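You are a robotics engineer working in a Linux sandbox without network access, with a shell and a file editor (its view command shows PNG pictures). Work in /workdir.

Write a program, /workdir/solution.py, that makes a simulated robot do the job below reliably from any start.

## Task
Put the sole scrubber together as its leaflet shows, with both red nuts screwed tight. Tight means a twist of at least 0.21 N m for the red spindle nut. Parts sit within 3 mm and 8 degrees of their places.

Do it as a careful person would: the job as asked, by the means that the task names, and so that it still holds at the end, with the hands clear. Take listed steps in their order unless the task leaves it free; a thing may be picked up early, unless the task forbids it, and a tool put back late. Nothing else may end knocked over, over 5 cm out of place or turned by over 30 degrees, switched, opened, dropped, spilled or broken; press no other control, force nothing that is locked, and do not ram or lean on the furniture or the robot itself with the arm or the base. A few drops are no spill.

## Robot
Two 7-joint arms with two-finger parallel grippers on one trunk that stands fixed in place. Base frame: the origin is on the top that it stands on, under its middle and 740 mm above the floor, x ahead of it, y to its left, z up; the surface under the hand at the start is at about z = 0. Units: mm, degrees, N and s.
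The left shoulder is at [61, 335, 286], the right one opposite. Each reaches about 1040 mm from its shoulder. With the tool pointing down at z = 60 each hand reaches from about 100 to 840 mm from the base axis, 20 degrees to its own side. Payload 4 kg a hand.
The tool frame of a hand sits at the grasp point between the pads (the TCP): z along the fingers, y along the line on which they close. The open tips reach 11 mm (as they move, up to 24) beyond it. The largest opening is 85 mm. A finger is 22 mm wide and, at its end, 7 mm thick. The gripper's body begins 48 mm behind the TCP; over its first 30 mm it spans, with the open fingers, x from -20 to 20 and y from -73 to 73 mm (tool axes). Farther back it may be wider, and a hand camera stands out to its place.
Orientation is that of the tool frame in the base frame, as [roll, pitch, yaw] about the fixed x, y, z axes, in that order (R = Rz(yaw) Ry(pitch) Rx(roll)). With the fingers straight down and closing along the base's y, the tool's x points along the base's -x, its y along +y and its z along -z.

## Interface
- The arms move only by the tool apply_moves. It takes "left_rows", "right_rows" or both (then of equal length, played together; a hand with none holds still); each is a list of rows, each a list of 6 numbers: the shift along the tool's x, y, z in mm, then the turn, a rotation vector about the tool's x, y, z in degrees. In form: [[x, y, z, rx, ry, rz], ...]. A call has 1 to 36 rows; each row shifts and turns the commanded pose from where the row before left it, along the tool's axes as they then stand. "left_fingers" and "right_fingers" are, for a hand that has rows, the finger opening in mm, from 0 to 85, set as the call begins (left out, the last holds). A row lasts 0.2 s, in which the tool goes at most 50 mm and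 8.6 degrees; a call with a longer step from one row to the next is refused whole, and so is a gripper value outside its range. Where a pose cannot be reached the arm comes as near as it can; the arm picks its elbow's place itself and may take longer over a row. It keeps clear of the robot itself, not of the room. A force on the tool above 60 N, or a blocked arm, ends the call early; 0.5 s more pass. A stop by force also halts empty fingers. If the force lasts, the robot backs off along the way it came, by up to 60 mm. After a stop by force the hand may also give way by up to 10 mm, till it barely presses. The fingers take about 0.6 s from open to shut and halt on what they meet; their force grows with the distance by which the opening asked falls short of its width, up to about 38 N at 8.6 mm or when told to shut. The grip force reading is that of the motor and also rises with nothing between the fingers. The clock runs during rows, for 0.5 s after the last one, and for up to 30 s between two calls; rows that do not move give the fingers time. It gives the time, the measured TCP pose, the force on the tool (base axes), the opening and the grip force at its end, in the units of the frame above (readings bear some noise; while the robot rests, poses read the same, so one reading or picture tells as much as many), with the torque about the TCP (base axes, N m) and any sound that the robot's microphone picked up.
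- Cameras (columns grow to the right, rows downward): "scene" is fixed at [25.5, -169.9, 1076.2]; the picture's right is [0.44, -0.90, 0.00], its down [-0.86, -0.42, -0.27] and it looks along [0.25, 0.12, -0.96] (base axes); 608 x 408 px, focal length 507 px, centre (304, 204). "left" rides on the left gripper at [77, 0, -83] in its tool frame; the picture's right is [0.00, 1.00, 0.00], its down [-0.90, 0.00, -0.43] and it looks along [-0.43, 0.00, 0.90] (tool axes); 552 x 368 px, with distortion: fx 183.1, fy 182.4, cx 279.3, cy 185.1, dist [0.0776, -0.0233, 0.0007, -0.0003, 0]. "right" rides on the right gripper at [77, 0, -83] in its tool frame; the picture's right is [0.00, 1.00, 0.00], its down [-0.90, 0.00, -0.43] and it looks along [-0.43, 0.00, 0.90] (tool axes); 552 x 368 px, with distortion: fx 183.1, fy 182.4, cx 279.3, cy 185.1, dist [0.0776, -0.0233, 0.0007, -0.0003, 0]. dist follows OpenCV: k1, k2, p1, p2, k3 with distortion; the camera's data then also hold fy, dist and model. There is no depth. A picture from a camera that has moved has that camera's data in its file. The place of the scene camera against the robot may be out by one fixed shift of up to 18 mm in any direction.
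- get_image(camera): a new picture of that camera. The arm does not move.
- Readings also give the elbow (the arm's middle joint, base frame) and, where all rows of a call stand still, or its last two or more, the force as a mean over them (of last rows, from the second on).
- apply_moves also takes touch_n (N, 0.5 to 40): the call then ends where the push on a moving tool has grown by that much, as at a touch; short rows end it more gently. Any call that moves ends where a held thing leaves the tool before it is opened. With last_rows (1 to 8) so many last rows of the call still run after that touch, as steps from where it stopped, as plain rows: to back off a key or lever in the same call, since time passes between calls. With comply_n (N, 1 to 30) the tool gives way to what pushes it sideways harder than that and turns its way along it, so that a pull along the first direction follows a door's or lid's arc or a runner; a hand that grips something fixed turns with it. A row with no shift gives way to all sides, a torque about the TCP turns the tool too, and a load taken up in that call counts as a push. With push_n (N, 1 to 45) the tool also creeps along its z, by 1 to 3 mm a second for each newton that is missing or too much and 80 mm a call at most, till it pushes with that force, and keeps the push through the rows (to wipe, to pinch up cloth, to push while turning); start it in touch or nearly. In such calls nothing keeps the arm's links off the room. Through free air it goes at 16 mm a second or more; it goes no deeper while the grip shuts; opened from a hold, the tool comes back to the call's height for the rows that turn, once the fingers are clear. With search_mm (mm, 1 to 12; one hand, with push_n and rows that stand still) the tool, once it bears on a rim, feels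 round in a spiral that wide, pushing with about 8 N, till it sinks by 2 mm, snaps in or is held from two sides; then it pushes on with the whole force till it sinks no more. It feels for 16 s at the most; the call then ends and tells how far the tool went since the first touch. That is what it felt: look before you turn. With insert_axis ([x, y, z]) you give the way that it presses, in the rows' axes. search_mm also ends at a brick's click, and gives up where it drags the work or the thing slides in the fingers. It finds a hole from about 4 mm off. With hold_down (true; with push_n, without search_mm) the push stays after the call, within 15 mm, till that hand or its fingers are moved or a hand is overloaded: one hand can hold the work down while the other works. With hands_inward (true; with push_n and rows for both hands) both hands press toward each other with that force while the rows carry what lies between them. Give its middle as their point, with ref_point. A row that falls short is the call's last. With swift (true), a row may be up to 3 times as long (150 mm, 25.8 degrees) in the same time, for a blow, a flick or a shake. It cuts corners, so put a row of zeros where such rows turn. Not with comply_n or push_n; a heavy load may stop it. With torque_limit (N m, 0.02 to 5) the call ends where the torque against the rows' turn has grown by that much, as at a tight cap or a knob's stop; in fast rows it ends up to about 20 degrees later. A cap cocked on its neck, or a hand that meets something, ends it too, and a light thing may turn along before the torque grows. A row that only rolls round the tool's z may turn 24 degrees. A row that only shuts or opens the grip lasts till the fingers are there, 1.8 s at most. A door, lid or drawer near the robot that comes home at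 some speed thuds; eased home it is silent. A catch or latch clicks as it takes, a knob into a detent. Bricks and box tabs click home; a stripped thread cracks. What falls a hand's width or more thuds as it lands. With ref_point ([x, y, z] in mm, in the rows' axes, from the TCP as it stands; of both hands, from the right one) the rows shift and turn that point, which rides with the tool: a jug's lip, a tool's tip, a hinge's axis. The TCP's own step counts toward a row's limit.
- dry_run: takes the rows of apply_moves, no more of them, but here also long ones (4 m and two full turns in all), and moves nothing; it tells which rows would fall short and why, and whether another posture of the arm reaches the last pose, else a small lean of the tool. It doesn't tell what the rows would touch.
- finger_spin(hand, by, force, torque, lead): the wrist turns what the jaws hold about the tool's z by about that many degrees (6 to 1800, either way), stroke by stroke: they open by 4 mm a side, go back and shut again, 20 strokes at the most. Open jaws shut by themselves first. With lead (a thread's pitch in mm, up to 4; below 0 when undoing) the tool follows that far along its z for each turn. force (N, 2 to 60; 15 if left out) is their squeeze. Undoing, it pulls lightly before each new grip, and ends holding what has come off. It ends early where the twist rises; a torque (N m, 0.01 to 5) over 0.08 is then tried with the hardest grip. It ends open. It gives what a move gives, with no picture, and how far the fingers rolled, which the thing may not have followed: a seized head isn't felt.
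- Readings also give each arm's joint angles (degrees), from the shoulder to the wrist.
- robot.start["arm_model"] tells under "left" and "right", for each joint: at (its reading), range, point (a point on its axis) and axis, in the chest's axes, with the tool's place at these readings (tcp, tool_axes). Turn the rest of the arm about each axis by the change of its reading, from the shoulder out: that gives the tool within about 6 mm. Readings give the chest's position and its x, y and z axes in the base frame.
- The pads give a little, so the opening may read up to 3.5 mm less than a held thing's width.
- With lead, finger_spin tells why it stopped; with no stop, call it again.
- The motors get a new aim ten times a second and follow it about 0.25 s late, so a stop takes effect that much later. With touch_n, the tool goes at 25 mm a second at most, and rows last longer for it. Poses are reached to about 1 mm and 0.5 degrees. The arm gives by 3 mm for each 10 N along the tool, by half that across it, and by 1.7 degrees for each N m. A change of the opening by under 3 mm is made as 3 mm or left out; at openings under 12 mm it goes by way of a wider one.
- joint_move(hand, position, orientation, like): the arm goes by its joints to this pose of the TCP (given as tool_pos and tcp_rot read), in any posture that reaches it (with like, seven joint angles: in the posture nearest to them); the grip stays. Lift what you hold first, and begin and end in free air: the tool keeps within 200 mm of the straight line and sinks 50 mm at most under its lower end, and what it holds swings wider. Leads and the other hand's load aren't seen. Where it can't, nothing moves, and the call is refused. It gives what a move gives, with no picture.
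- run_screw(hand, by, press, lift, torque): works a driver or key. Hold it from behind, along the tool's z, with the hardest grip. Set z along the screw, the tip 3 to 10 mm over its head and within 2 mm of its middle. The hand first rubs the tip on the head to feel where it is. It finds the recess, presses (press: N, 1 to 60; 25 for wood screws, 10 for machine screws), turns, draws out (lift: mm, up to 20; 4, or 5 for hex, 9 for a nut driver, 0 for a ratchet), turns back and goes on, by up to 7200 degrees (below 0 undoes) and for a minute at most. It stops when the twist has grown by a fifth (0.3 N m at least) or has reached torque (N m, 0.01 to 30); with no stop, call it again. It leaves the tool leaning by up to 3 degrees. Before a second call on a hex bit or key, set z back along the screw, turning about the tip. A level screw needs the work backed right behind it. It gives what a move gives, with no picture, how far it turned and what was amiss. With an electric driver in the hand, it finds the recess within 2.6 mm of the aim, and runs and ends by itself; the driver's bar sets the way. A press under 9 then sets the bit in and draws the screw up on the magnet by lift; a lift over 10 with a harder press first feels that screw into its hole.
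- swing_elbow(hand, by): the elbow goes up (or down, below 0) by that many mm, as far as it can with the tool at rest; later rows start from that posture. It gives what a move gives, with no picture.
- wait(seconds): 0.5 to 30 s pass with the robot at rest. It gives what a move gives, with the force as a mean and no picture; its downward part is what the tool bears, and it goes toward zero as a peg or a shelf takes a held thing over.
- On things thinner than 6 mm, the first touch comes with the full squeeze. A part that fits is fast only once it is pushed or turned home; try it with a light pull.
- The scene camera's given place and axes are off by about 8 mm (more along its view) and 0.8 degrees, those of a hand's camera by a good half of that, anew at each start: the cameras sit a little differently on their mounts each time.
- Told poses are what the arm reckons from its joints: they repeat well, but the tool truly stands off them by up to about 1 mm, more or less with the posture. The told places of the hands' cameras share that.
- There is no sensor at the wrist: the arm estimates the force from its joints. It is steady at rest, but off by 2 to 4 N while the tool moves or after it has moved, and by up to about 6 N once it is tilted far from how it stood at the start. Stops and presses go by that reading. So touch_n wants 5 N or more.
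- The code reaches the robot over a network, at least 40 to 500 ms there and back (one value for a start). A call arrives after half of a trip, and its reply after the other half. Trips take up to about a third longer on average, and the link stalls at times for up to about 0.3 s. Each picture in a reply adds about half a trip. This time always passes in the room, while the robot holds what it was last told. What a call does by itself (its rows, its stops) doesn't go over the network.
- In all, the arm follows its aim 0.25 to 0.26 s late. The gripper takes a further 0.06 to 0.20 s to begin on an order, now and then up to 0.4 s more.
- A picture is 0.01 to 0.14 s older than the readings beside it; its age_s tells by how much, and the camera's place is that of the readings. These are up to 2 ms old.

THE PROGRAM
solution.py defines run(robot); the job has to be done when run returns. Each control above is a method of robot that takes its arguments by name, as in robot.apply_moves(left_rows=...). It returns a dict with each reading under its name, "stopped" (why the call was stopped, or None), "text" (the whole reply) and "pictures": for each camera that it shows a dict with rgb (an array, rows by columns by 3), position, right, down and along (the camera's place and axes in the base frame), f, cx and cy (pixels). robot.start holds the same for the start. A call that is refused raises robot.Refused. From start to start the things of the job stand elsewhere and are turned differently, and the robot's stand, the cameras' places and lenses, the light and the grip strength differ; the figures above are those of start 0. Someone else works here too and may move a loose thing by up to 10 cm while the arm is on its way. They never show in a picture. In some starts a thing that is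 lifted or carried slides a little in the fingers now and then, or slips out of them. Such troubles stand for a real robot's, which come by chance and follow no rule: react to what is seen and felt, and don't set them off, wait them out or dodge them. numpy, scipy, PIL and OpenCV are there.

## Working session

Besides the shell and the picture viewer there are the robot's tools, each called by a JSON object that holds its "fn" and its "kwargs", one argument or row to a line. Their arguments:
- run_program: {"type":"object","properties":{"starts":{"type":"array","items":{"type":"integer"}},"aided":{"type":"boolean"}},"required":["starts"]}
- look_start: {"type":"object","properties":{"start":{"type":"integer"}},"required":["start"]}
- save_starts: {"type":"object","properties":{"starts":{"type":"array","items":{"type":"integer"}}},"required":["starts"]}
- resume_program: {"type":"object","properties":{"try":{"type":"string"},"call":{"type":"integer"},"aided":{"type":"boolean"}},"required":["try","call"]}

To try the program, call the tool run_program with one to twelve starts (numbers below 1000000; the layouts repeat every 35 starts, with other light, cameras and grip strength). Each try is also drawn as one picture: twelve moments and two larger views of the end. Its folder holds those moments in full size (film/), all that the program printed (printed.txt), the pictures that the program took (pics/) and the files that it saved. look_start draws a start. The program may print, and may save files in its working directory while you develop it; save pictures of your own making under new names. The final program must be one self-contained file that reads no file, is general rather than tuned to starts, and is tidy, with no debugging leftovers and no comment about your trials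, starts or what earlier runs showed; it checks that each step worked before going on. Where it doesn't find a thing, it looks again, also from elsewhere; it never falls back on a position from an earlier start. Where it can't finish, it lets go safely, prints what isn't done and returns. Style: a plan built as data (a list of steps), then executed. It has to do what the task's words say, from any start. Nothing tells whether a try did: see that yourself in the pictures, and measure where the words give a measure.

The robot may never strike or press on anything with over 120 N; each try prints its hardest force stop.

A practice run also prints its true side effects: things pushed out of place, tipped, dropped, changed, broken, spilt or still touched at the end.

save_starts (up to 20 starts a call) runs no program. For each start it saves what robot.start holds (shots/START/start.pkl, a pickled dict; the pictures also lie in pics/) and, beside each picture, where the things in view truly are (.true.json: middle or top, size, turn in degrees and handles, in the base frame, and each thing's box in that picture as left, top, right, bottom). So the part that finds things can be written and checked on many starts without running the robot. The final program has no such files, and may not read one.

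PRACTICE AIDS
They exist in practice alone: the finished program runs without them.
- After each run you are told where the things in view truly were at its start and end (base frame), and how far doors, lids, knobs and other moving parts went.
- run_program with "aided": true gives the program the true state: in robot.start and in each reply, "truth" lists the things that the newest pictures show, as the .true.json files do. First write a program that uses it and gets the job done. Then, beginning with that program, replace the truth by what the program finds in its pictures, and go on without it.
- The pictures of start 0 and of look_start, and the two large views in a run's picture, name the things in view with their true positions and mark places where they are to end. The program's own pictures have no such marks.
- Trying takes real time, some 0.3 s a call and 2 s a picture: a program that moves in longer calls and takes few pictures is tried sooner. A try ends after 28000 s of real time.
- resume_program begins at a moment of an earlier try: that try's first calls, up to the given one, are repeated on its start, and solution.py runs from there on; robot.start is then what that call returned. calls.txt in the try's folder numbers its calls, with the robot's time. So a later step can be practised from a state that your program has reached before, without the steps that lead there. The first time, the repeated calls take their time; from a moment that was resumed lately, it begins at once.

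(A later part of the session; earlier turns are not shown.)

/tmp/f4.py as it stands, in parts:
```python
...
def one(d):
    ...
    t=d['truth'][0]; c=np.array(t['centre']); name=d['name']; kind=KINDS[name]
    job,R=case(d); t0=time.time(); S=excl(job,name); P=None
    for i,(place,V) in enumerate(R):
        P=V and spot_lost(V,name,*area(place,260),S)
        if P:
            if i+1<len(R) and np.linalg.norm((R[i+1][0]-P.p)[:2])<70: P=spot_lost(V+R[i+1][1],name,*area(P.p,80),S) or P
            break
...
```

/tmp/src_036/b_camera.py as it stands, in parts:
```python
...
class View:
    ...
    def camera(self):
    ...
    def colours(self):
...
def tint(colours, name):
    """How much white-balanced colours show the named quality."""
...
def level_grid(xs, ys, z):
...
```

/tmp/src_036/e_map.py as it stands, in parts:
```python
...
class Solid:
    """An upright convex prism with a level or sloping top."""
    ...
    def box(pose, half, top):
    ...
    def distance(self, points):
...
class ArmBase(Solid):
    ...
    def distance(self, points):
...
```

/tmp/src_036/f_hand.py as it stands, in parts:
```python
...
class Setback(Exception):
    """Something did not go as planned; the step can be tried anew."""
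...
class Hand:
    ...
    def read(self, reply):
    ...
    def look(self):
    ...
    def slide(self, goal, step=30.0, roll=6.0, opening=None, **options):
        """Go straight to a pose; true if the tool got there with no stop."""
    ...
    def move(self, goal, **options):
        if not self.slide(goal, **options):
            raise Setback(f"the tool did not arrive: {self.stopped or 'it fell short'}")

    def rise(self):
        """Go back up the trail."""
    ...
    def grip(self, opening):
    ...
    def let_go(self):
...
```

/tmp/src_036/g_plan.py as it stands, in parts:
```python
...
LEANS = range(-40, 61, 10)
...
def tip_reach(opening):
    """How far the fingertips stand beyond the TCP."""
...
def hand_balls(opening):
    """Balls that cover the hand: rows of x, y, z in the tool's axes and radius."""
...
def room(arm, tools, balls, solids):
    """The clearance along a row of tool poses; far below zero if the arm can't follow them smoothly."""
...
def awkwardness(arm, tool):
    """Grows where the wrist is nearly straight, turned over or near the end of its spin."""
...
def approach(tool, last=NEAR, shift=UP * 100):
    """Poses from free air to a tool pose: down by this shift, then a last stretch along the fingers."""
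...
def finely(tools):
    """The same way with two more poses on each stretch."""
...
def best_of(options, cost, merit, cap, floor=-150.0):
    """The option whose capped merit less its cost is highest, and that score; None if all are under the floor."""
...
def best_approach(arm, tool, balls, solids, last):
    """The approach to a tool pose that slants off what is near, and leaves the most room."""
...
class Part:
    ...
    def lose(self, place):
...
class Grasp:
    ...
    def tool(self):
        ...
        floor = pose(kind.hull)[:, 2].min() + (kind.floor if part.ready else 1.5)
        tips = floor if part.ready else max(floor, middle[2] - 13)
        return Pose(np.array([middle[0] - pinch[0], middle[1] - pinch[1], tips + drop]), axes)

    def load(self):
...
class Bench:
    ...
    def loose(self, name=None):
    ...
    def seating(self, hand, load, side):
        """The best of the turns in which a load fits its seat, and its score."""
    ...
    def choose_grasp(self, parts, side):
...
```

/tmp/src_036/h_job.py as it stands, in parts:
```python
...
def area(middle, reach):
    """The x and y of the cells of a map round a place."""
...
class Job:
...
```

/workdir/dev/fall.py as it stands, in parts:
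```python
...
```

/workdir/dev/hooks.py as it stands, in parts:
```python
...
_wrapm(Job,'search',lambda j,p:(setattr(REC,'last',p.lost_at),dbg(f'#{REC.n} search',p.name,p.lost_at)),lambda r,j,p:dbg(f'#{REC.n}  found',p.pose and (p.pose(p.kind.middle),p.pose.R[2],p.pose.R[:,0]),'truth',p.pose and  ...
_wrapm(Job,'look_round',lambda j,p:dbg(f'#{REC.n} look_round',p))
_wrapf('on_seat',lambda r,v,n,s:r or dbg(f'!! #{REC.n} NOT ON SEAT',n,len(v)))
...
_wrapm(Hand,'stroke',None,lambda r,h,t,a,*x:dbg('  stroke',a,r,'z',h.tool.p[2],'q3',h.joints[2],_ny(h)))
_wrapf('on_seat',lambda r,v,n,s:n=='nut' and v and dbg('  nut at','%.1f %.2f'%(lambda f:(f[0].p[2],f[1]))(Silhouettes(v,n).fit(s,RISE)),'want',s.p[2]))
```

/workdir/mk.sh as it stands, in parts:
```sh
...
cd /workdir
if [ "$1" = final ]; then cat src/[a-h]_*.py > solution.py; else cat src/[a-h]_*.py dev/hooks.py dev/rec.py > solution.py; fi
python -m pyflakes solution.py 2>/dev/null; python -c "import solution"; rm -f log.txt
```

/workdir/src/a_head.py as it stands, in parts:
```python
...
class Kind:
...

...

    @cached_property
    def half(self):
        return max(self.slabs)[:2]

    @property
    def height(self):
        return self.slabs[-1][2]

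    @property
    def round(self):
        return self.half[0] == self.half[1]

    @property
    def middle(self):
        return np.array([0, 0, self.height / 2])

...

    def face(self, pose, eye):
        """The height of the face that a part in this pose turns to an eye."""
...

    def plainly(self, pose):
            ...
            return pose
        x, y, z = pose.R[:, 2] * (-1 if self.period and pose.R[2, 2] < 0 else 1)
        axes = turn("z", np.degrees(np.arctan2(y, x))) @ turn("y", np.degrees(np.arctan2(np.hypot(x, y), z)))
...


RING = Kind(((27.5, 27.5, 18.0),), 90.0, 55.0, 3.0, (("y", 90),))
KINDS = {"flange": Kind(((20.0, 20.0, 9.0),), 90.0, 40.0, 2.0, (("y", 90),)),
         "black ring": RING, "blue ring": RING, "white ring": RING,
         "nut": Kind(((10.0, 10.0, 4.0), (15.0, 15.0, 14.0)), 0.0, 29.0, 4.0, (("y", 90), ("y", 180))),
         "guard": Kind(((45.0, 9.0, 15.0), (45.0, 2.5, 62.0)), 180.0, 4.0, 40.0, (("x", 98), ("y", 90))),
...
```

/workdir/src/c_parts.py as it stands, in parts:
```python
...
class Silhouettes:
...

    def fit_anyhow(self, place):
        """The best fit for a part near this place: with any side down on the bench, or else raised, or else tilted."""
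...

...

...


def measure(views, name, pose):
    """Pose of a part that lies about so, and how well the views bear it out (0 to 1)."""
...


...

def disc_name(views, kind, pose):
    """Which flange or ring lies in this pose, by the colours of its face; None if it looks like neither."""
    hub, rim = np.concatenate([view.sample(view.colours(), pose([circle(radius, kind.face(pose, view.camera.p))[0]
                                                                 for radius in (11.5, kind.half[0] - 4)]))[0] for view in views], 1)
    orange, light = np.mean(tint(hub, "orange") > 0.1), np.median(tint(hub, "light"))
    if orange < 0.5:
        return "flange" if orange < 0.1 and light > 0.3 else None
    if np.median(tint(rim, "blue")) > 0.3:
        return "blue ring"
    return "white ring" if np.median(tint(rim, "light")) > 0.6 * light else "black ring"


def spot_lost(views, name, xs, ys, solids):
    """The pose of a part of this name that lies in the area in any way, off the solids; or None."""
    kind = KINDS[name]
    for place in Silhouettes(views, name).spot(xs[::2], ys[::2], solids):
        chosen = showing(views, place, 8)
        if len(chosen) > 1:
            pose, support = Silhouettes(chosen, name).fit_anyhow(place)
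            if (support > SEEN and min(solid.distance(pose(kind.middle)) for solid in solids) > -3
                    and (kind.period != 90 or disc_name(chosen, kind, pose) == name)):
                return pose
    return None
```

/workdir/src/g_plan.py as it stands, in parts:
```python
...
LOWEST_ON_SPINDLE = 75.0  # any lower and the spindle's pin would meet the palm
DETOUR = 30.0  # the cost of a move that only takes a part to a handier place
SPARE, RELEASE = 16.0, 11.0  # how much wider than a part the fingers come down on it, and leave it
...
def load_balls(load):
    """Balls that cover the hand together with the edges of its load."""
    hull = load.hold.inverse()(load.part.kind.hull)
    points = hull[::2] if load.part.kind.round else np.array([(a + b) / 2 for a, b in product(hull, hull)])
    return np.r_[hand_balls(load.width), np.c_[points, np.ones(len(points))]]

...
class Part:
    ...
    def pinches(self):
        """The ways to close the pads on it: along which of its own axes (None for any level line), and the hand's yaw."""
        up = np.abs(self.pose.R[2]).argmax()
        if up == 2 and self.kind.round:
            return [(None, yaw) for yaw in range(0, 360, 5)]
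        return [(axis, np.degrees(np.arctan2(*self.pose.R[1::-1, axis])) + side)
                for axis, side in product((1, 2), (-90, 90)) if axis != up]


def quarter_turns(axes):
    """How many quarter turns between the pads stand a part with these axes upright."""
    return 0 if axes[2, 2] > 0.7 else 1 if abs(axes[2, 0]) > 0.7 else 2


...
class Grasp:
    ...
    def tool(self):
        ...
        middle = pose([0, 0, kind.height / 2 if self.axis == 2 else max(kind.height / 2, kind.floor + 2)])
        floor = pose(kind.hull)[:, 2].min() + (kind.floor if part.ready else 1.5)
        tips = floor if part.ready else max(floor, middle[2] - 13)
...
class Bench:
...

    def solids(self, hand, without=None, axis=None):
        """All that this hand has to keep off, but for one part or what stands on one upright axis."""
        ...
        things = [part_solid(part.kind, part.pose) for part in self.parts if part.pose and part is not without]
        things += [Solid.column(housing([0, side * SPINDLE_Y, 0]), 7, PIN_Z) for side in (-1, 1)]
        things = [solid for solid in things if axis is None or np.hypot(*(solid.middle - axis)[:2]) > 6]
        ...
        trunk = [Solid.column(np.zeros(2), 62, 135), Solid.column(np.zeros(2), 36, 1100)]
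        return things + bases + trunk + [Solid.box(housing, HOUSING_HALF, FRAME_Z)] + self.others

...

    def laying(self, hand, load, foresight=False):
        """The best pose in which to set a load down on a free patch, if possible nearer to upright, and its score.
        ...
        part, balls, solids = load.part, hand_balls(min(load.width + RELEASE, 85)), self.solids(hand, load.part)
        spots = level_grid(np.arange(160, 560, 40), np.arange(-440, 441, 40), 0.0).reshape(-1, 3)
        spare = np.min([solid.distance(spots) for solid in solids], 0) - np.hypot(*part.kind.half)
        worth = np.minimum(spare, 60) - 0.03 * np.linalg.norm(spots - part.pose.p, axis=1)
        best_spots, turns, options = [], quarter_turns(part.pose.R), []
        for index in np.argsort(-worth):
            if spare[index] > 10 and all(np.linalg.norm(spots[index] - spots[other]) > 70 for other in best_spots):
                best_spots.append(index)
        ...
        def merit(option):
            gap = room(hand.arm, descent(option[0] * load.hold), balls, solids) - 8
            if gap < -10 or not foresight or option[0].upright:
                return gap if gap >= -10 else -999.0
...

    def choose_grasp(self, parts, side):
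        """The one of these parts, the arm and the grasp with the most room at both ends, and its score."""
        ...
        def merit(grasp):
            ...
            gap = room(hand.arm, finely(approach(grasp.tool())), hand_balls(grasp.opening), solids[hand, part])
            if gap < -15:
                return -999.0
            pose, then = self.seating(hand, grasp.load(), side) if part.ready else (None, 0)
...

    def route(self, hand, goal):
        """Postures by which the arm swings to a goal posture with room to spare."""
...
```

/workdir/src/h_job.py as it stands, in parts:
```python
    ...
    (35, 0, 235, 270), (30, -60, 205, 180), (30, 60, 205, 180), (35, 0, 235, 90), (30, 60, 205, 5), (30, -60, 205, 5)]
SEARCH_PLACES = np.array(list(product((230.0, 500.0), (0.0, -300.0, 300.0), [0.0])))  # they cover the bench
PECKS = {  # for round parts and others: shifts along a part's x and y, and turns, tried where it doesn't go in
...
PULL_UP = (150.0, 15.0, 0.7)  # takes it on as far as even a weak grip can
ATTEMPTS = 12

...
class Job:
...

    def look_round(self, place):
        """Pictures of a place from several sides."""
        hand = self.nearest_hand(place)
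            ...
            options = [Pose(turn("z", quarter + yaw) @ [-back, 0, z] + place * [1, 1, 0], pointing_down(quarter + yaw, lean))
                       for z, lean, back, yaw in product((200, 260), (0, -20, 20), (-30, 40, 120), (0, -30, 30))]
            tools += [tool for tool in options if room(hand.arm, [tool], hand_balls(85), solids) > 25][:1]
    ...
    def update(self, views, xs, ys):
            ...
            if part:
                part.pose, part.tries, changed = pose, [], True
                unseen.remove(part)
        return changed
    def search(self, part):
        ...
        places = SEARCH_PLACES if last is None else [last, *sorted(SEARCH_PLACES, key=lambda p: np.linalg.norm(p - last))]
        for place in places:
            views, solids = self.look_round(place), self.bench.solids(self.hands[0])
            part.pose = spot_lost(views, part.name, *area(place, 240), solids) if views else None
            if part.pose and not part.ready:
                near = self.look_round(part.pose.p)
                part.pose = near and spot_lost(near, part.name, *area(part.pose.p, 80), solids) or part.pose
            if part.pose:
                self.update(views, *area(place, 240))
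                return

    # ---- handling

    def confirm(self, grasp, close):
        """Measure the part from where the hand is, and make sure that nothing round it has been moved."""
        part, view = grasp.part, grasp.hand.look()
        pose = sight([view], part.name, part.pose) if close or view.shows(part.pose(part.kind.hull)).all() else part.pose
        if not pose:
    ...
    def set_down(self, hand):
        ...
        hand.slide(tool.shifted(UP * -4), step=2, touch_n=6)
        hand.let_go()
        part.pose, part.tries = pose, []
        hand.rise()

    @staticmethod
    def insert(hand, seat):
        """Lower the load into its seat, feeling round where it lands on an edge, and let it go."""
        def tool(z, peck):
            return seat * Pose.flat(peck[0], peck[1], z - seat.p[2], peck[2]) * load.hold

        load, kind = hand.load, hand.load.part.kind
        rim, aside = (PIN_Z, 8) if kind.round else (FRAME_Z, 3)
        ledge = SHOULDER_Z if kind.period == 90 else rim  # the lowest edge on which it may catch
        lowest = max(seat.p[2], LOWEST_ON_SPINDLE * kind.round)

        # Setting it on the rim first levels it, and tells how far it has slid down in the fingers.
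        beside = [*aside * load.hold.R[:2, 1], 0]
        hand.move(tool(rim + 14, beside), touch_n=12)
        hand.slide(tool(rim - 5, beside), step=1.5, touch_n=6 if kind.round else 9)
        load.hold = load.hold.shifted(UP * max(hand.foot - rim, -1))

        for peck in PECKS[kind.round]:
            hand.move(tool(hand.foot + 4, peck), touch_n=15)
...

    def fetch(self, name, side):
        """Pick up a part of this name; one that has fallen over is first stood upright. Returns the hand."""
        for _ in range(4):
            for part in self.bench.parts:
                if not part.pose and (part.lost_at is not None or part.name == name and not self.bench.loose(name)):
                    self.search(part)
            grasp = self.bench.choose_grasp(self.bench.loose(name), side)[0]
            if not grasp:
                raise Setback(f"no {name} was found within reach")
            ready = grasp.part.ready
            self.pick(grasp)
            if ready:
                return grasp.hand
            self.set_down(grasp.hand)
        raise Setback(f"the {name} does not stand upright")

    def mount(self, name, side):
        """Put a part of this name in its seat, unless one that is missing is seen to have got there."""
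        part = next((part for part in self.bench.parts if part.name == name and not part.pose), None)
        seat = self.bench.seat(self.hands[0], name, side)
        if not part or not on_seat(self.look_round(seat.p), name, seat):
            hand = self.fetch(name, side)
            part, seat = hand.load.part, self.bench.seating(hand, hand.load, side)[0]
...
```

View /workdir/viz/a.png

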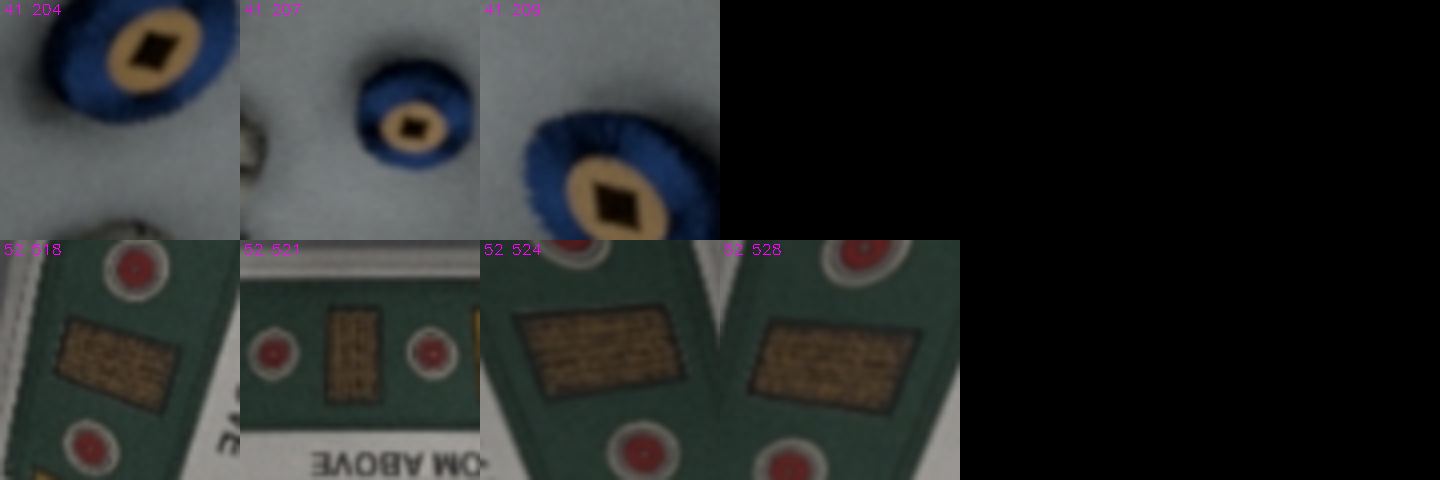

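```bash
cd /workdir; grep -ho "^pick.*" runs/035_*/log.txt | awk '{print $NF, $0}' | sort -n | head -4 | cut -c1-150; cat > /tmp/ed4.py <<'EOF'
exec(open('dev/sub.py').read())
C='src/c_parts.py'; A='src/a_head.py'; G='src/g_plan.py'; H='src/h_job.py'; F='src/f_hand.py'
s=open(C).read()
a=s.index('    def fit_anyhow'); b=s.index('def measure(')
s=s[:a]+'''    def fit_anyhow(self, place, solids):
        """The best fit for a part near this place: with any side down on the bench, or else on or against a solid."""
        kind, resting, others = self.kind, [], []
        for side, yaw in product((("z", 0), ("y", 45), *kind.falls), range(0, 360, 45)):
            axes = turn("z", yaw) @ turn(*side)
            others.append(self.fit(Pose(place - axes @ kind.middle, axes), SHIFT + RISE + TURN))
            if side != ("y", 45):
                resting.append(self.fit(others[-1][0].shifted(UP * -kind.bottom(others[-1][0])), SHIFT + TURN))
        others.sort(key=lambda fit: -fit[1].mean())
        tilted = [self.fit(pose, SHIFT + RISE + TILT + TURN) for pose, _ in others[:12]]

        def merit(fit, bonus):
            pose, overlaps = fit
            propped = min(solid.distance(pose(kind.edges)).min() for solid in solids) < 8
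            return overlaps.mean() + bonus + 0.01 * min(kind.bottom(pose), 0) - 0.1 * (not propped and bonus < 0)

        fits = [(fit, bonus) for group, bonus in ((resting, 0.0), (others[:1], -0.03), (tilted, -0.06)) for fit in group]
        pose, overlaps = max(fits, key=lambda entry: merit(*entry))[0]
        if self.name == "brush":
            pose = max(pose, pose * Pose(2 * kind.middle, turn("x", 180)), key=self.wood_match)
        return kind.plainly(pose), np.sort(overlaps)[min(len(overlaps) // 2, len(overlaps) - 2)]


'''+s[b:]
a=s.index("def disc_name")
s=s[:a]+'''def disc_name(views, kind, pose):
    """Which flange or ring lies in this pose, by the colours of its face; None if it looks like neither."""
    def sample(view):
        face = kind.face(pose, view.camera.p)
        return view.sample(view.colours(), pose([circle(radius, face)[0] for radius in (3, 11.5, kind.half[0] - 4)]))[0]

    hole, hub, rim = np.concatenate([sample(view) for view in views], 1)
    orange, light = np.mean(tint(hub, "orange") > 0.1), np.median(tint(hub, "light"))
    if orange < 0.1 and light > 0.3 and np.median(np.abs(tint(hub, "blue")) + np.abs(tint(hub, "green"))) < 0.2:
        return "flange"
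    if orange < 0.5 or np.median(tint(hole, "warm")) > 0.7 * np.median(tint(hub, "warm")):
        return None
    if np.median(tint(rim, "blue")) > 0.3:
        return "blue ring"
    return "white ring" if np.median(tint(rim, "light")) > 0.6 * light else "black ring"


def spot_lost(views, name, xs, ys, solids):
    """Poses in which a part of this name may lie in the area, off the solids."""
    kind = KINDS[name]
    for place in Silhouettes(views, name).spot(xs[::2], ys[::2], solids):
        chosen = showing(views, place, 8)
        if len(chosen) > 1:
            pose, support = Silhouettes(chosen, name).fit_anyhow(place, solids)
            if (support > SEEN and min(solid.distance(pose(kind.middle)) for solid in solids) > -1
                    and (kind.period != 90 or disc_name(chosen, kind, pose) == name)):
                yield pose
'''
open(C,'w').write(s)
sub(A,'''    def face(self, pose, eye):''','''    @cached_property
    def edges(self):
        """Points spread over the edges of that hull."""
        return self.hull[::2] if self.round else np.array([(a + b) / 2 for a, b in product(self.hull, self.hull)])

    def bottom(self, pose):
        """The height of the lowest point of a part in this pose."""
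        return pose(self.hull)[:, 2].min()

    def quarter_turns(self, axes):
        """How many quarter turns between the pads stand a part with these axes upright."""
        up = abs(axes[2, 2]) if self.period == 90 else axes[2, 2]
        return 0 if up > 0.7 else 1 if abs(axes[2, 0]) > 0.7 else 2

    def face(self, pose, eye):''')
sub(A,"(-1 if self.period and pose.R[2, 2] < 0 else 1)","(-1 if self.period == 90 and pose.R[2, 2] < 0 else 1)")
sub(A,'RING = Kind(((27.5, 27.5, 18.0),), 90.0, 55.0, 3.0, (("y", 90),))','ROUND_FALLS = (("y", 90), ("y", 180))\nRING = Kind(((27.5, 27.5, 18.0),), 90.0, 55.0, 3.0, ROUND_FALLS)')
sub(A,'40.0, 2.0, (("y", 90),)),','40.0, 2.0, ROUND_FALLS),')
sub(A,'29.0, 4.0, (("y", 90), ("y", 180))),','29.0, 4.0, ROUND_FALLS),')
sub(G,'''    hull = load.hold.inverse()(load.part.kind.hull)
    points = hull[::2] if load.part.kind.round else np.array([(a + b) / 2 for a, b in product(hull, hull)])
''','''    points = load.hold.inverse()(load.part.kind.edges)
''')
sub(G,'''        up = np.abs(self.pose.R[2]).argmax()
        if up == 2 and self.kind.round:
            return [(None, yaw) for yaw in range(0, 360, 5)]
        return [(axis, np.degrees(np.arctan2(*self.pose.R[1::-1, axis])) + side)
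                for axis, side in product((1, 2), (-90, 90)) if axis != up]


def quarter_turns(axes):
    """How many quarter turns between the pads stand a part with these axes upright."""
    return 0 if axes[2, 2] > 0.7 else 1 if abs(axes[2, 0]) > 0.7 else 2
''','''        if self.kind.round and abs(self.pose.R[2, 2]) > 0.97:
            return [(None, yaw) for yaw in range(0, 360, 5)]
        return [(axis, np.degrees(np.arctan2(*self.pose.R[1::-1, axis])) + side)
                for axis, side in product((1, 2), (-90, 90)) if abs(self.pose.R[2, axis]) < 0.7]
''')
sub(G,"floor = pose(kind.hull)[:, 2].min() + (kind.floor if part.ready else 1.5)","floor = max(kind.bottom(pose), 0) + (kind.floor if part.ready else 1.5)")
sub(G,'''    def solids(self, hand, without=None, axis=None):''','''    def solids(self, hand, without=None, axis=None, spindles=(-1, 1)):''')
sub(G,"7, PIN_Z) for side in (-1, 1)]","7, PIN_Z) for side in spindles]")
sub(G,"[Solid.box(housing, HOUSING_HALF, FRAME_Z)] + self.others","[Solid.box(housing, HOUSING_HALF, DECK_Z + 2)] + self.others")
sub(G,"spots = level_grid(np.arange(160, 560, 40), np.arange(-440, 441, 40), 0.0).reshape(-1, 3)\n        spare = np.min([solid.distance(spots) for solid in solids], 0)","spare = np.min([solid.distance(HANDY) for solid in solids], 0)")
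s=open(G).read(); a=s.index('    def laying'); b=s.index('    def choose_grasp'); t=s[a:b]
t=t.replace('norm(spots - ','norm(HANDY - ').replace('spots[index]','HANDY[index]').replace('spots[other]','HANDY[other]').replace('best_spots','spots').replace('quarter_turns(','part.kind.quarter_turns(')
t=t.replace("if gap < -10 or not foresight or option[0].upright:","if gap < -10 or not foresight or not part.kind.quarter_turns(option[0].R):")
s=s[:a]+t+s[b:]; open(G,'w').write(s)
sub(G,"DETOUR = 30.0","HANDY = level_grid(np.arange(160, 560, 40), np.arange(-440, 441, 40), 0.0).reshape(-1, 3)  # places in easy reach\nDETOUR = 30.0")
sub(G,"            if gap < -15:\n","            if gap < -4:\n")
sub(G,'''    def route(self, hand, goal):''','''    def choose_drag(self, part):
        """The arm, the pose of its shut fingers on top of a part, and the shift that takes the part best into the open."""
        edges, solids = part.pose(part.kind.edges), {hand: self.solids(hand, part) for hand in self.hands}
        top = np.append(part.pose(part.kind.middle)[:2], edges[:, 2].max())

        def gain(way):
            track = edges + np.linspace(0, 1, 12)[:, None, None] * way
            gaps = np.min([solid.distance(track) for solid in solids[self.hands[0]]], (0, 2))
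            return (min(gaps[-1], 30) + 4 * min(gaps.min() - min(gaps[0], 3), 0) - 0.03 * np.linalg.norm(way)
                    - 0.1 * np.hypot(*(HANDY - top - way).T[:2]).min())

        def merit(option):
            hand, tool, way, _ = option
            return 3 * room(hand.arm, finely(approach(tool) + [tool.shifted(way)]), hand_balls(0), solids[hand])

        ways = sorted((way for length in (60, 120, 200) for way in circle(length, 0, 24)[0]), key=gain)[-8:]
        poses = [(Pose(top, pointing_down(yaw, lean)).nudged([0, 0, -tip_reach(0), 0, 0, 0]), 0.2 * abs(lean))
                 for yaw, lean in product(range(0, 360, 30), LEANS)]
        options = [(hand, tool, way, cost - worth + 0.3 * awkwardness(hand.arm, tool))
                   for hand, (tool, cost), (way, worth) in product(self.hands, poses, zip(ways, map(gain, ways)))]
        best, score = best_of(options, lambda option: option[3], merit, 24)
        if not best or merit(best) < -12:
            raise Setback(f"the {part.name} lies where the fingers don't get to it")
        return best[:3]

    def route(self, hand, goal):''')
sub(G,"        best, score = best_of(options, lambda option: option[3], merit, 24)\n","        best = best_of(options, lambda option: option[3], merit, 24)[0]\n")
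sub(F,'''        if not self.slide(goal, **options):
            raise''','''        """Like slide, but it has to get there; a miss with no stop is made good once."""
        if not self.slide(goal, **options) and (self.stopped or not self.slide(goal, **options)):
            raise''')
sub(H,'''    def look_round(self, place):
        """Pictures of a place from several sides."""''','''    def look_round(self, place, backs=(-30, 40, 120)):
        """Pictures of a place from several sides, with the tool standing back from it by the first length that fits."""''')
sub(H,"product((200, 260), (0, -20, 20), (-30, 40, 120), (0, -30, 30))","product((200, 260), (0, -20, 20), backs, (0, -30, 30))")
sub(H,"                part.pose, part.tries, changed = pose, [], True\n","                part.pose, changed = pose, True\n")
s=open(H).read(); a=s.index('        for place in places:\n'); b=s.index('    # ---- handling')
s=s[:a]+'''        for place in places:
            views = self.look_round(place)
            if len(views) > 1:
                self.update(views, *area(place, 260))
                solids = self.bench.solids(self.hands[0], part, spindles=())
                for rough in [part.pose] if part.pose else spot_lost(views, part.name, *area(place, 260), solids):
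                    middle = rough(part.kind.middle)
                    views = showing(views, middle) + self.look_round(middle, backs=(60, 20, -30, 120))
                    part.pose = next(spot_lost(views, part.name, *area(middle, 60), solids), part.pose)
                    if part.pose:
                        return

'''+s[b:]
s=s.replace("                    views = showing(views, middle) + self.look_round(middle, backs=(60, 20, -30, 120))\n                    part.pose = next(spot_lost(views,","                    near = showing(views, middle) + self.look_round(middle, backs=(60, 20, -30, 120))\n                    part.pose = next(spot_lost(near,")
open(H,'w').write(s)
sub(H,'''        part, view = grasp.part, grasp.hand.look()
        pose = sight(''','''        part = grasp.part
        if not part.ready:  # it has just been measured from all round
            return part.pose
        view = grasp.hand.look()
        pose = sight(''')
sub(H,'''        hand.let_go()
        part.pose, part.tries = pose, []
        hand.rise()
''','''        hand.let_go()
        part.lose(pose(part.kind.middle))
        part.tries = []
        hand.rise()

    def drag(self, part):
        """Draw a part that the fingers can't get round into the open, by pressing on its top."""
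        hand, tool, way = self.bench.choose_drag(part)
        bottom = tool.shifted(UP * (2 - np.ptp(part.pose(part.kind.hull)[:, 2])))
        hand.rise()
        hand.grip(0)
        self.travel(hand, best_approach(hand.arm, tool, hand_balls(0), self.bench.solids(hand, part), 12))
        part.lose(part.pose(part.kind.middle) + way / 2)
        part.tries = []
        for pose in hand.trail[1:]:
            hand.move(pose, touch_n=10)
        if not hand.slide(bottom, step=1.5, touch_n=6):
            hand.slide(hand.aim.shifted(UP * -PRESS))
            hand.slide(hand.aim.shifted(way), step=6, touch_n=20)
            hand.trail = best_approach(hand.arm, hand.aim, hand_balls(0), self.bench.solids(hand), 12)[:-1]
        hand.rise()
''')
sub(H,"ATTEMPTS = 12","PRESS = 2.5  # how far the fingers are aimed into a part that they drag; the arm's give makes it some 8 N\nATTEMPTS = 12")
sub(H,'''        load.hold = load.hold.shifted(UP * max(hand.foot - rim, -1))
''','''        if hand.foot > rim + 10:
            raise Setback("the part meets something above its seat")
        load.hold = load.hold.shifted(UP * max(hand.foot - rim, -1))
''')
s=open(H).read(); a=s.index('    def fetch('); b=s.index('    def mount(')
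s=s[:a]+'''    def fetch(self, name, side):
        """Pick up a part of this name, after standing upright on the bench all that has fallen. Returns the hand."""
        bench = self.bench
        for _ in range(8):
            for part in bench.parts:
                if not part.pose and (part.lost_at is not None or part.name == name and not bench.loose(name)):
                    self.search(part)
            parts = [part for part in bench.loose() if not part.ready][:1] or bench.loose(name)
            if not parts:
                raise Setback(f"no {name} was found")
            grasp = bench.choose_grasp(parts, side)[0]
            if not grasp or len(grasp.part.tries) > 2:
                self.drag(grasp.part if grasp else parts[0])
                continue
            fits = grasp.part.ready and bench.seating(grasp.hand, grasp.load(), side)[0]
            self.pick(grasp)
            if fits:
                return grasp.hand
            self.set_down(grasp.hand)
        raise Setback(f"the {name} does not come to stand upright")

'''+s[b:]
open(H,'w').write(s)
sub(H,"SEARCH_PLACES = np.array(list(product((230.0, 500.0), (0.0, -300.0, 300.0), [0.0])))  # they cover the bench","SEARCH_PLACES = np.array([(x, y, 0.0) for x, y in [*product((230, 500), (0, -300, 300)), (90, -170), (90, 170)]])")
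EOF
python /tmp/ed4.py; sed -i 's/P=V and spot_lost(V,name,\*area(place,260),S)/P=V and next(spot_lost(V,name,*area(place,260),S),None)/; s/P=spot_lost(V+R\[i+1\]\[1\],name,\*area(P.p,80),S) or P/P=next(spot_lost(V+R[i+1][1],name,*area(P.p,80),S),P)/; s/S=excl(job,name)/S=job.bench.solids(job.hands[0],spindles=())/' /tmp/f4.py; cat /tmp/t7.py | head -40; cat /tmp/t9.py
```

```text
-7.0 pick left [620. 218.   0.] yaw 145 lean 0 spare 16.0 gap -7.0
-6.8 pick left [620. 219.   0.] yaw 220 lean 10 spare 16.0 gap -6.8
3.4 pick left [417. 261.   0.] yaw 145 lean -20 spare 16.0 gap 3.4
3.7 pick left [417. 260.   0.] yaw 140 lean -20 spare 16.0 gap 3.7
exec(open('/workdir/dev/ds.py').read())
import collections
res=collections.defaultdict(list)
for run in ['033_start11','033_start1','033_start2','033_start17','033_start4','031_start6','031_start48','031_start12']:
    job,V=shots(run); H=job.bench.housing['right']
    for v in V:
        if v.n<62 or v.grip>5: continue
        for side in (-1,1):
            ax=H([0,side*80,0])
            on=sorted([(t['centre'][2],kindof(t['name'])) for t in v.truth if np.hypot(*(np.array(t['centre'])-ax)[:2])<4])
            if not on or np.linalg.norm(v.camera.p-ax-UP*on[-1][0])>330 or on[-1][1]=='nut': continue
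            z,name=on[-1]; top=z+KINDS[name].height/2
            nxt={'flange':'black ring','black ring':'blue ring','blue ring':'white ring','white ring':'flange'}[name]
            for nm,foot,truth in ((name,top-KINDS[name].height,True),(nxt,top,False)):
                if foot>125: continue
                seat=H*Pose.flat(0,side*80,foot)
                if not showing([v],seat([0,0,KINDS[nm].height])): continue
                c=v.sample(v.colours(),seat([circle(11.5,KINDS[nm].height)[0]]))[0][0]
                res[nm,foot>100,truth].append((on_seat([v],nm,seat),np.mean(tint(c,'orange')>0.1),run,v.n))
for k in sorted(res):
    a=res[k]; print(k,len(a),'pos rate %.2f'%np.mean([x[0] for x in a]),'orange share pct',np.percentile([x[1] for x in a],[0,10,50,90,100]))
exec(open('/workdir/dev/ds.py').read())
def play(job,name,side=1):
    b=job.bench
    for h in job.hands: h.load=None
    for k in range(6):
        for p in b.loose(name): p.tries=[]
        t=time.time(); g,sc=b.choose_grasp(b.loose(name),side); t1=time.time()-t
        if not g: print('  none',t1); return
        p=g.part; print('  %.1fs'%t1,p.pose(p.kind.middle).round(),p.pose.R[2].round(1),g.hand.name,g.axis,round(g.yaw),g.lean,g.spare,'score %.1f'%sc,end='')
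        if p.ready and b.seating(g.hand,g.load(),side)[0]: print(' -> seat'); return
        t=time.time(); pose,sc=b.laying(g.hand,g.load(),True); print(' lay %.1fs %.1f'%(time.time()-t,sc)); p.pose=pose
if __name__=='__main__':
  for run,n,name in (('035_start6',457,'guard'),('035_start11',275,'blue ring'),('035_start18',546,'guard')):
    print(run); play(loadjob(run,n),name)
```

```bash
cd /workdir; python - <<'EOF'
exec(open('dev/sub.py').read())
sub('src/g_plan.py',"            if gap < -4:\n","            if gap < (-2 if part.tries else -10):  # the solids are generous, so a tight grasp is worth one try\n")
EOF
export OMP_NUM_THREADS=1; (python /tmp/t7.py > /tmp/t7.out 2>&1 &) ; cat > /tmp/f6.py <<'EOF'
exec(open('/tmp/t9.py').read().split("if __name__")[0])
exec(open('/workdir/dev/fall.py').read().split('\n',1)[1])
for key in [('47',1043),('49',194),('35',531),('45',330),('51',405),('54',1014),('54',806),('52',158),('44',179),('35',116),('11',242)]:
    d=get(*key); job,R=case(d); c=np.array(d['truth'][0]['centre']); name=d['name']; b=job.bench
    V=[v for _,vs in R[:3] for v in vs]; P=next(spot_lost(V,name,*area(c,60),b.solids(job.hands[0],spindles=())),None)
    print(key,name,c,P and (P(KINDS[name].middle)-c).round(1))
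    if not P: continue
    part=next(p for p in b.parts if p.name==name and not p.pose); part.pose=P
    for p in b.loose(name):
        if p is not part: p.mounted=True
    t=time.time()
    try: h,tool,way=b.choose_drag(part); print('  drag %.1fs'%(time.time()-t),h.name,tool.p,tool.R[:,2],way,'room %.1f'%room(h.arm,finely(approach(tool)+[tool.shifted(way)]),hand_balls(0),b.solids(h,part)))
    except Setback as e: print('  drag',e)
    g=b.choose_grasp([part],1)[0]
    if g: print('  gap %.1f'%room(g.hand.arm,finely(approach(g.tool())),hand_balls(g.opening),b.solids(g.hand,part)))
    import builtins; _l=b.laying
    def lay(h,l,f=False):
        P,s=_l(h,l,f); return (P and l.part.kind.plainly(P)),s
    b.laying=lay
    play(job,name)
EOF
time python /tmp/f6.py; cat /tmp/t7.out
```

```text
('47', 1043) guard [315. -75.   7.] [ 0.7 -0.3 -0.2]
  drag 0.7s left [315.66 -75.32  44.52] [ 0.  0. -1.] [-42.43 -42.43   0.  ] room 19.4
  none 0.2263643741607666
('49', 194) brush [73. -6. 16.] [ 0.6  0.9 -0. ]
  drag 5.3s left [94.79 -5.14 44.25] [-0.87  0.   -0.5 ] [60.  0.  0.] room 7.5
  none 0.08031773567199707
('35', 531) blue ring [522. 124.  33.] [-0.3  1.1 -0.9]
  drag 0.2s left [521.66 125.13  84.7 ] [ 0.  0. -1.] [  0. 120.   0.] room 13.9
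  gap 6.8
  0.7s [522. 125.  32.] [-0.9  0.   0.5] right 2 -155 10 16.0 score -28.6 lay 3.2s -24.1
  3.3s [240. 120.  28.] [-1.  0.  0.] left 1 210 -40 16.0 score 0.1 lay 0.0s 4.8
  0.4s [ 160. -200.    9.] [0. 0. 1.] left None 100 0 16.0 score 10.8 -> seat
('45', 330) blue ring [524.  -9.  26.] [ 0.1 -0.8 -5. ]
  drag 0.2s left [524.12  -9.81  71.34] [ 0.  0. -1.] [  0. 200.   0.] room 13.5
  0.5s [524. -10.  21.] [-0.7  0.   0.7] left 1 -178 10 16.0 score -35.1 lay 0.0s 6.0
  0.4s [200.  40.   9.] [0. 0. 1.] right None 250 0 16.0 score 9.7 -> seat
('51', 405) black ring [299. 270.  27.] [-0.7 -0.4  0.5]
  drag 0.2s right [298.33 269.62  79.5 ] [ 0.  0. -1.] [ 15.53 -57.96   0.  ] room 14.8
  gap -0.1
  0.8s [298. 270.  28.] [-1.  0.  0.] left 2 -83 30 8.0 score -51.3 lay 6.6s -24.6
  2.7s [ 400. -240.   28.] [-1.  0.  0.] right 1 -210 -40 16.0 score -0.6 lay 0.0s 4.5
  0.4s [ 400. -240.    9.] [-0.  0.  1.] right None 195 0 16.0 score 9.9 -> seat
('54', 1014) white ring [469. -65.  78.] [ 0.   0.1 -0.1]
  drag 0.2s right [469.01 -64.9  131.16] [ 0.  0. -1.] [ 51.76 193.19   0.  ] room 13.3
  1.9s [469. -65.  78.] [-0.9  0.   0.4] right 1 173 -10 8.0 score -44.3 lay 0.0s 4.2
  0.4s [280. 160.   9.] [0. 0. 1.] right None 245 0 16.0 score 9.8 -> seat
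('54', 806) blue ring [ 521. -170.   53.] [ 0.3 -1.2 -0.4]
  drag 0.2s right [ 521.3  -171.23  100.81] [ 0.  0. -1.] [ 0. 60.  0.] room 19.5
  0.2s [ 521. -171.   53.] [-0.6  0.   0.8] right 1 -234 40 8.0 score -51.2 lay 0.0s 5.9
  0.5s [360. 160.   9.] [0. 0. 1.] right None 230 0 16.0 score 10.6 -> seat
('52', 158) flange [ 392. -113.   59.] [-0.3  1.4 -0.4]
  drag 0.2s right [ 391.72 -111.63   99.21] [ 0.  0. -1.] [-141.42  141.42    0.  ] room 14.9
  1.6s [ 392. -112.   59.] [-0.6  0.   0.8] right 1 -86 0 16.0 score -21.3 lay 0.0s 6.0
  0.4s [160.  80.   4.] [0. 0. 1.] right None 255 0 16.0 score 11.3 -> seat
('44', 179) brush [409. -70.  70.] [-0.  -1.3  0.7]
  drag 0.7s right [408.98 -71.26 118.97] [ 0.  0. -1.] [-173.21  100.      0.  ] room 31.4
  gap 7.1
  0.3s [409. -71.  71.] [-0.  -0.4  0.9] left 1 -181 10 16.0 score 1.4 lay 0.0s 5.3
  0.3s [240.   0.  16.] [0. 0. 1.] right 1 0 40 16.0 score 2.2 -> seat
('35', 116) flange [402. 112.  62.] [ 0.   0.2 -2.4]
  drag 0.2s left [402.02 112.21  88.6 ] [ 0.  0. -1.] [-84.85  84.85   0.  ] room 12.1
  gap 7.3
  11.7s [402. 112.  60.] [-0.  0.  1.] right None 240 0 16.0 score 4.0 lay 0.0s 6.0
  0.4s [240.  80.   4.] [0. 0. 1.] right None 245 0 16.0 score 11.3 -> seat
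('11', 242) blue ring [ 215. -489.   27.] [0.8 0.  0.5]
  drag 1.3s left [ 215.76 -467.75   67.25] [-0.   -0.87 -0.5 ] [30.   51.96  0.  ] room -2.2
  none 0.10537266731262207
('black ring', False, False) 55 pos rate 0.00 orange share pct [0. 0. 0. 0. 0.]
('black ring', False, True) 27 pos rate 0.78 orange share pct [0.88 0.89 1.   1.   1.  ]
('blue ring', False, False) 26 pos rate 0.00 orange share pct [0.19 0.45 0.59 0.7  0.72]
('blue ring', False, True) 28 pos rate 0.93 orange share pct [0.75 0.75 0.8  0.84 1.  ]
('flange', False, True) 60 pos rate 1.00 orange share pct [0. 0. 0. 0. 0.]
('flange', True, False) 43 pos rate 0.00 orange share pct [0.19 0.41 0.72 0.84 1.  ]
('flange', True, True) 98 pos rate 1.00 orange share pct [0. 0. 0. 0. 0.]
('white ring', True, False) 26 pos rate 0.00 orange share pct [0.   0.02 0.41 0.47 1.  ]
('white ring', True, True) 44 pos rate 0.98 orange share pct [0.78 0.84 0.88 0.91 1.  ]
real	2m21.973s
user	2m19.733s
sys	0m1.272s
```

```bash
cd /workdir; python - <<'EOF'
exec(open('dev/sub.py').read())
C='src/c_parts.py'; G='src/g_plan.py'
s=open(C).read(); a=s.index('def disc_name'); b=s.index('def spot_lost')
s=s[:a]+'''def disc_name(views, kind, pose):
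    """Which flange or ring lies in this pose, by the colours of its face; None if it looks like neither."""
    def sample(view):
        face = kind.face(pose, view.camera.p)
        return view.sample(view.colours(), pose([circle(radius, face)[0] for radius in (11.5, kind.half[0] - 4)]))[0]

    hub, rim = np.concatenate([sample(view) for view in views], 1)
    orange, light = np.mean(tint(hub, "orange") > 0.1), np.median(tint(hub, "light"))
    if orange > 0.5 and np.median(tint(rim, "blue")) > 0.3:
        return "blue ring"
    if 0.1 < orange <= 0.5 or np.median(np.abs(tint(rim, "blue")) + np.abs(tint(rim, "green"))) > 0.25:
        return None
    if orange > 0.5:
        return "white ring" if np.median(tint(rim, "light")) > 0.6 * light else "black ring"
    return "flange" if light > 0.3 else None


'''+s[b:]
open(C,'w').write(s)
sub(G,"max(floor, middle[2] - 13)","max(floor, middle[2] - 8)")
h=open('dev/hooks.py').read()
h=h.replace("_wrapm(Job,'look_round',lambda j,p:dbg(f'#{REC.n} look_round',p))","_wrapm(Job,'look_round',lambda j,p,**k:dbg(f'#{REC.n} look_round',p))\n_wrapm(Bench,'choose_drag',None,lambda r,b,p:dbg(f'#{REC.n} DRAG',p.name,p.pose(p.kind.middle),r[0].name,r[1].R[:,2],r[2]))")
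h=h.replace("Silhouettes(v,n).fit(s,RISE)),","Silhouettes(v,n).fit(s,RISE)),").replace("(f[0].p[2],f[1])","(f[0].p[2],np.median(f[1]))")
open('dev/hooks.py','w').write(h)
EOF
export OMP_NUM_THREADS=1; (python /tmp/t7.py > /tmp/t7.out 2>&1 &) ; sed -i "s/^for key in .*/for key in [('45',330),('51',405),('11',242)]:/" /tmp/f6.py; python /tmp/f6.py; sleep 20; cat /tmp/t7.out; cat src/[a-h]_*.py dev/hooks.py dev/rec.py dev/x_drop.py > solution.py; python -c "import solution"; rm -f log.txt
```

```text
('45', 330) blue ring [524.  -9.  26.] [ 0.1 -0.8 -5. ]
  drag 0.2s left [524.12  -9.81  71.34] [ 0.  0. -1.] [  0. 200.   0.] room 13.5
  0.5s [524. -10.  21.] [-0.7  0.   0.7] left 1 -178 10 16.0 score -27.2 lay 0.0s 6.0
  0.4s [200.  40.   9.] [0. 0. 1.] right None 250 0 16.0 score 9.7 -> seat
('51', 405) black ring [299. 270.  27.] [-0.7 -0.4  0.5]
  drag 0.1s right [298.33 269.62  79.5 ] [ 0.  0. -1.] [ 15.53 -57.96   0.  ] room 14.8
  gap -0.4
  0.6s [298. 270.  28.] [-1.  0.  0.] left 2 -83 20 8.0 score -50.2 lay 1.7s -24.4
  1.7s [ 400. -240.   28.] [-1.  0.  0.] right 1 60 50 16.0 score 1.3 lay 0.0s 6.0
  0.3s [ 400. -240.    9.] [-0.  0.  1.] right None 195 0 16.0 score 9.9 -> seat
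('11', 242) blue ring [ 215. -489.   27.] [0.8 0.  0.5]
  drag 1.2s left [ 215.76 -467.75   67.25] [-0.   -0.87 -0.5 ] [30.   51.96  0.  ] room -2.2
  none 0.10124468803405762
('black ring', False, False) 55 pos rate 0.00 orange share pct [0. 0. 0. 0. 0.]
('black ring', False, True) 27 pos rate 1.00 orange share pct [0.88 0.89 1.   1.   1.  ]
('blue ring', False, False) 26 pos rate 0.00 orange share pct [0.19 0.45 0.59 0.7  0.72]
('blue ring', False, True) 28 pos rate 1.00 orange share pct [0.75 0.75 0.8  0.84 1.  ]
('flange', False, True) 60 pos rate 1.00 orange share pct [0. 0. 0. 0. 0.]
('flange', True, False) 43 pos rate 0.00 orange share pct [0.19 0.41 0.72 0.84 1.  ]
('flange', True, True) 98 pos rate 1.00 orange share pct [0. 0. 0. 0. 0.]
('white ring', True, False) 26 pos rate 0.00 orange share pct [0.   0.02 0.41 0.47 1.  ]
('white ring', True, True) 44 pos rate 1.00 orange share pct [0.78 0.84 0.88 0.91 1.  ]
```

```bash
cd /workdir && ls && wc -l src/*.py && cat mk.sh && cat dev/resume.json dev/resume_steps.json 2>/dev/null; cat dev/x_drop.py
```

```text
dev
lg.sh
mk.sh
mont.py
pics
runs
shots
solution.py
src
start0
tt.py
viz
  204 src/a_head.py
  217 src/b_camera.py
  335 src/c_parts.py
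   63 src/d_arm.py
  125 src/e_map.py
  138 src/f_hand.py
  334 src/g_plan.py
  361 src/h_job.py
 1777 total
#!/bin/sh
cd /workdir
if [ "$1" = final ]; then cat src/[a-h]_*.py > solution.py; else cat src/[a-h]_*.py dev/hooks.py dev/rec.py > solution.py; fi
python -m pyflakes solution.py 2>/dev/null; python -c "import solution"; rm -f log.txt
["031_start8/jobs/712.pkl"]
1

# ---- experiment: let parts fall on purpose to practise the recovery
PLAN=[s for s in PLAN if s[0]=='mount']
_lower=Job.travel; _done=set()
def _travel(self,hand,tools):
    if hand.load and len(tools)==4 and REC.step not in _done:
        _done.add(REC.step)
        rng=np.random.default_rng(int(abs(hand.tool.p).sum()*1000))
        if rng.random()<0.6:
            hand.rise(); solids=self.bench.solids(hand,hand.load.part); balls=np.r_[load_balls(hand.load),hand_balls(85)]
            for _ in range(60):
                t=rng.random()**2; p=hand.tool.p*(1-t)+tools[0].p*t; p[2]=max(p[2],170)
                a=Pose(p,hand.tool.R).nudged([0,0,0,*rng.uniform(-25,25,2),0]); d=unit(tools[0].p-p+rng.normal(0,60,3))*[1,1,0]
                b=a.shifted(d*rng.uniform(20,130)).nudged([0,0,0,*rng.uniform(-15,15,2),0])
                if room(hand.arm,[a,b],balls,solids)>20:
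                    _lower(self,hand,[a]); dbg(f'#{REC.n} DROP',hand.load.part.name,a.p.round(),(b.p-a.p).round())
                    hand.slide(b,step=35,roll=8,opening=min(hand.load.width+20,85))
    return _lower(self,hand,tools)
Job.travel=_travel
_bail=Job.attempt
def _attempt(self,action,*d):
    t=_bail(self,action,*d)
    if t: dbg('FAILED',action,d,t)
    return t
Job.attempt=_attempt
```

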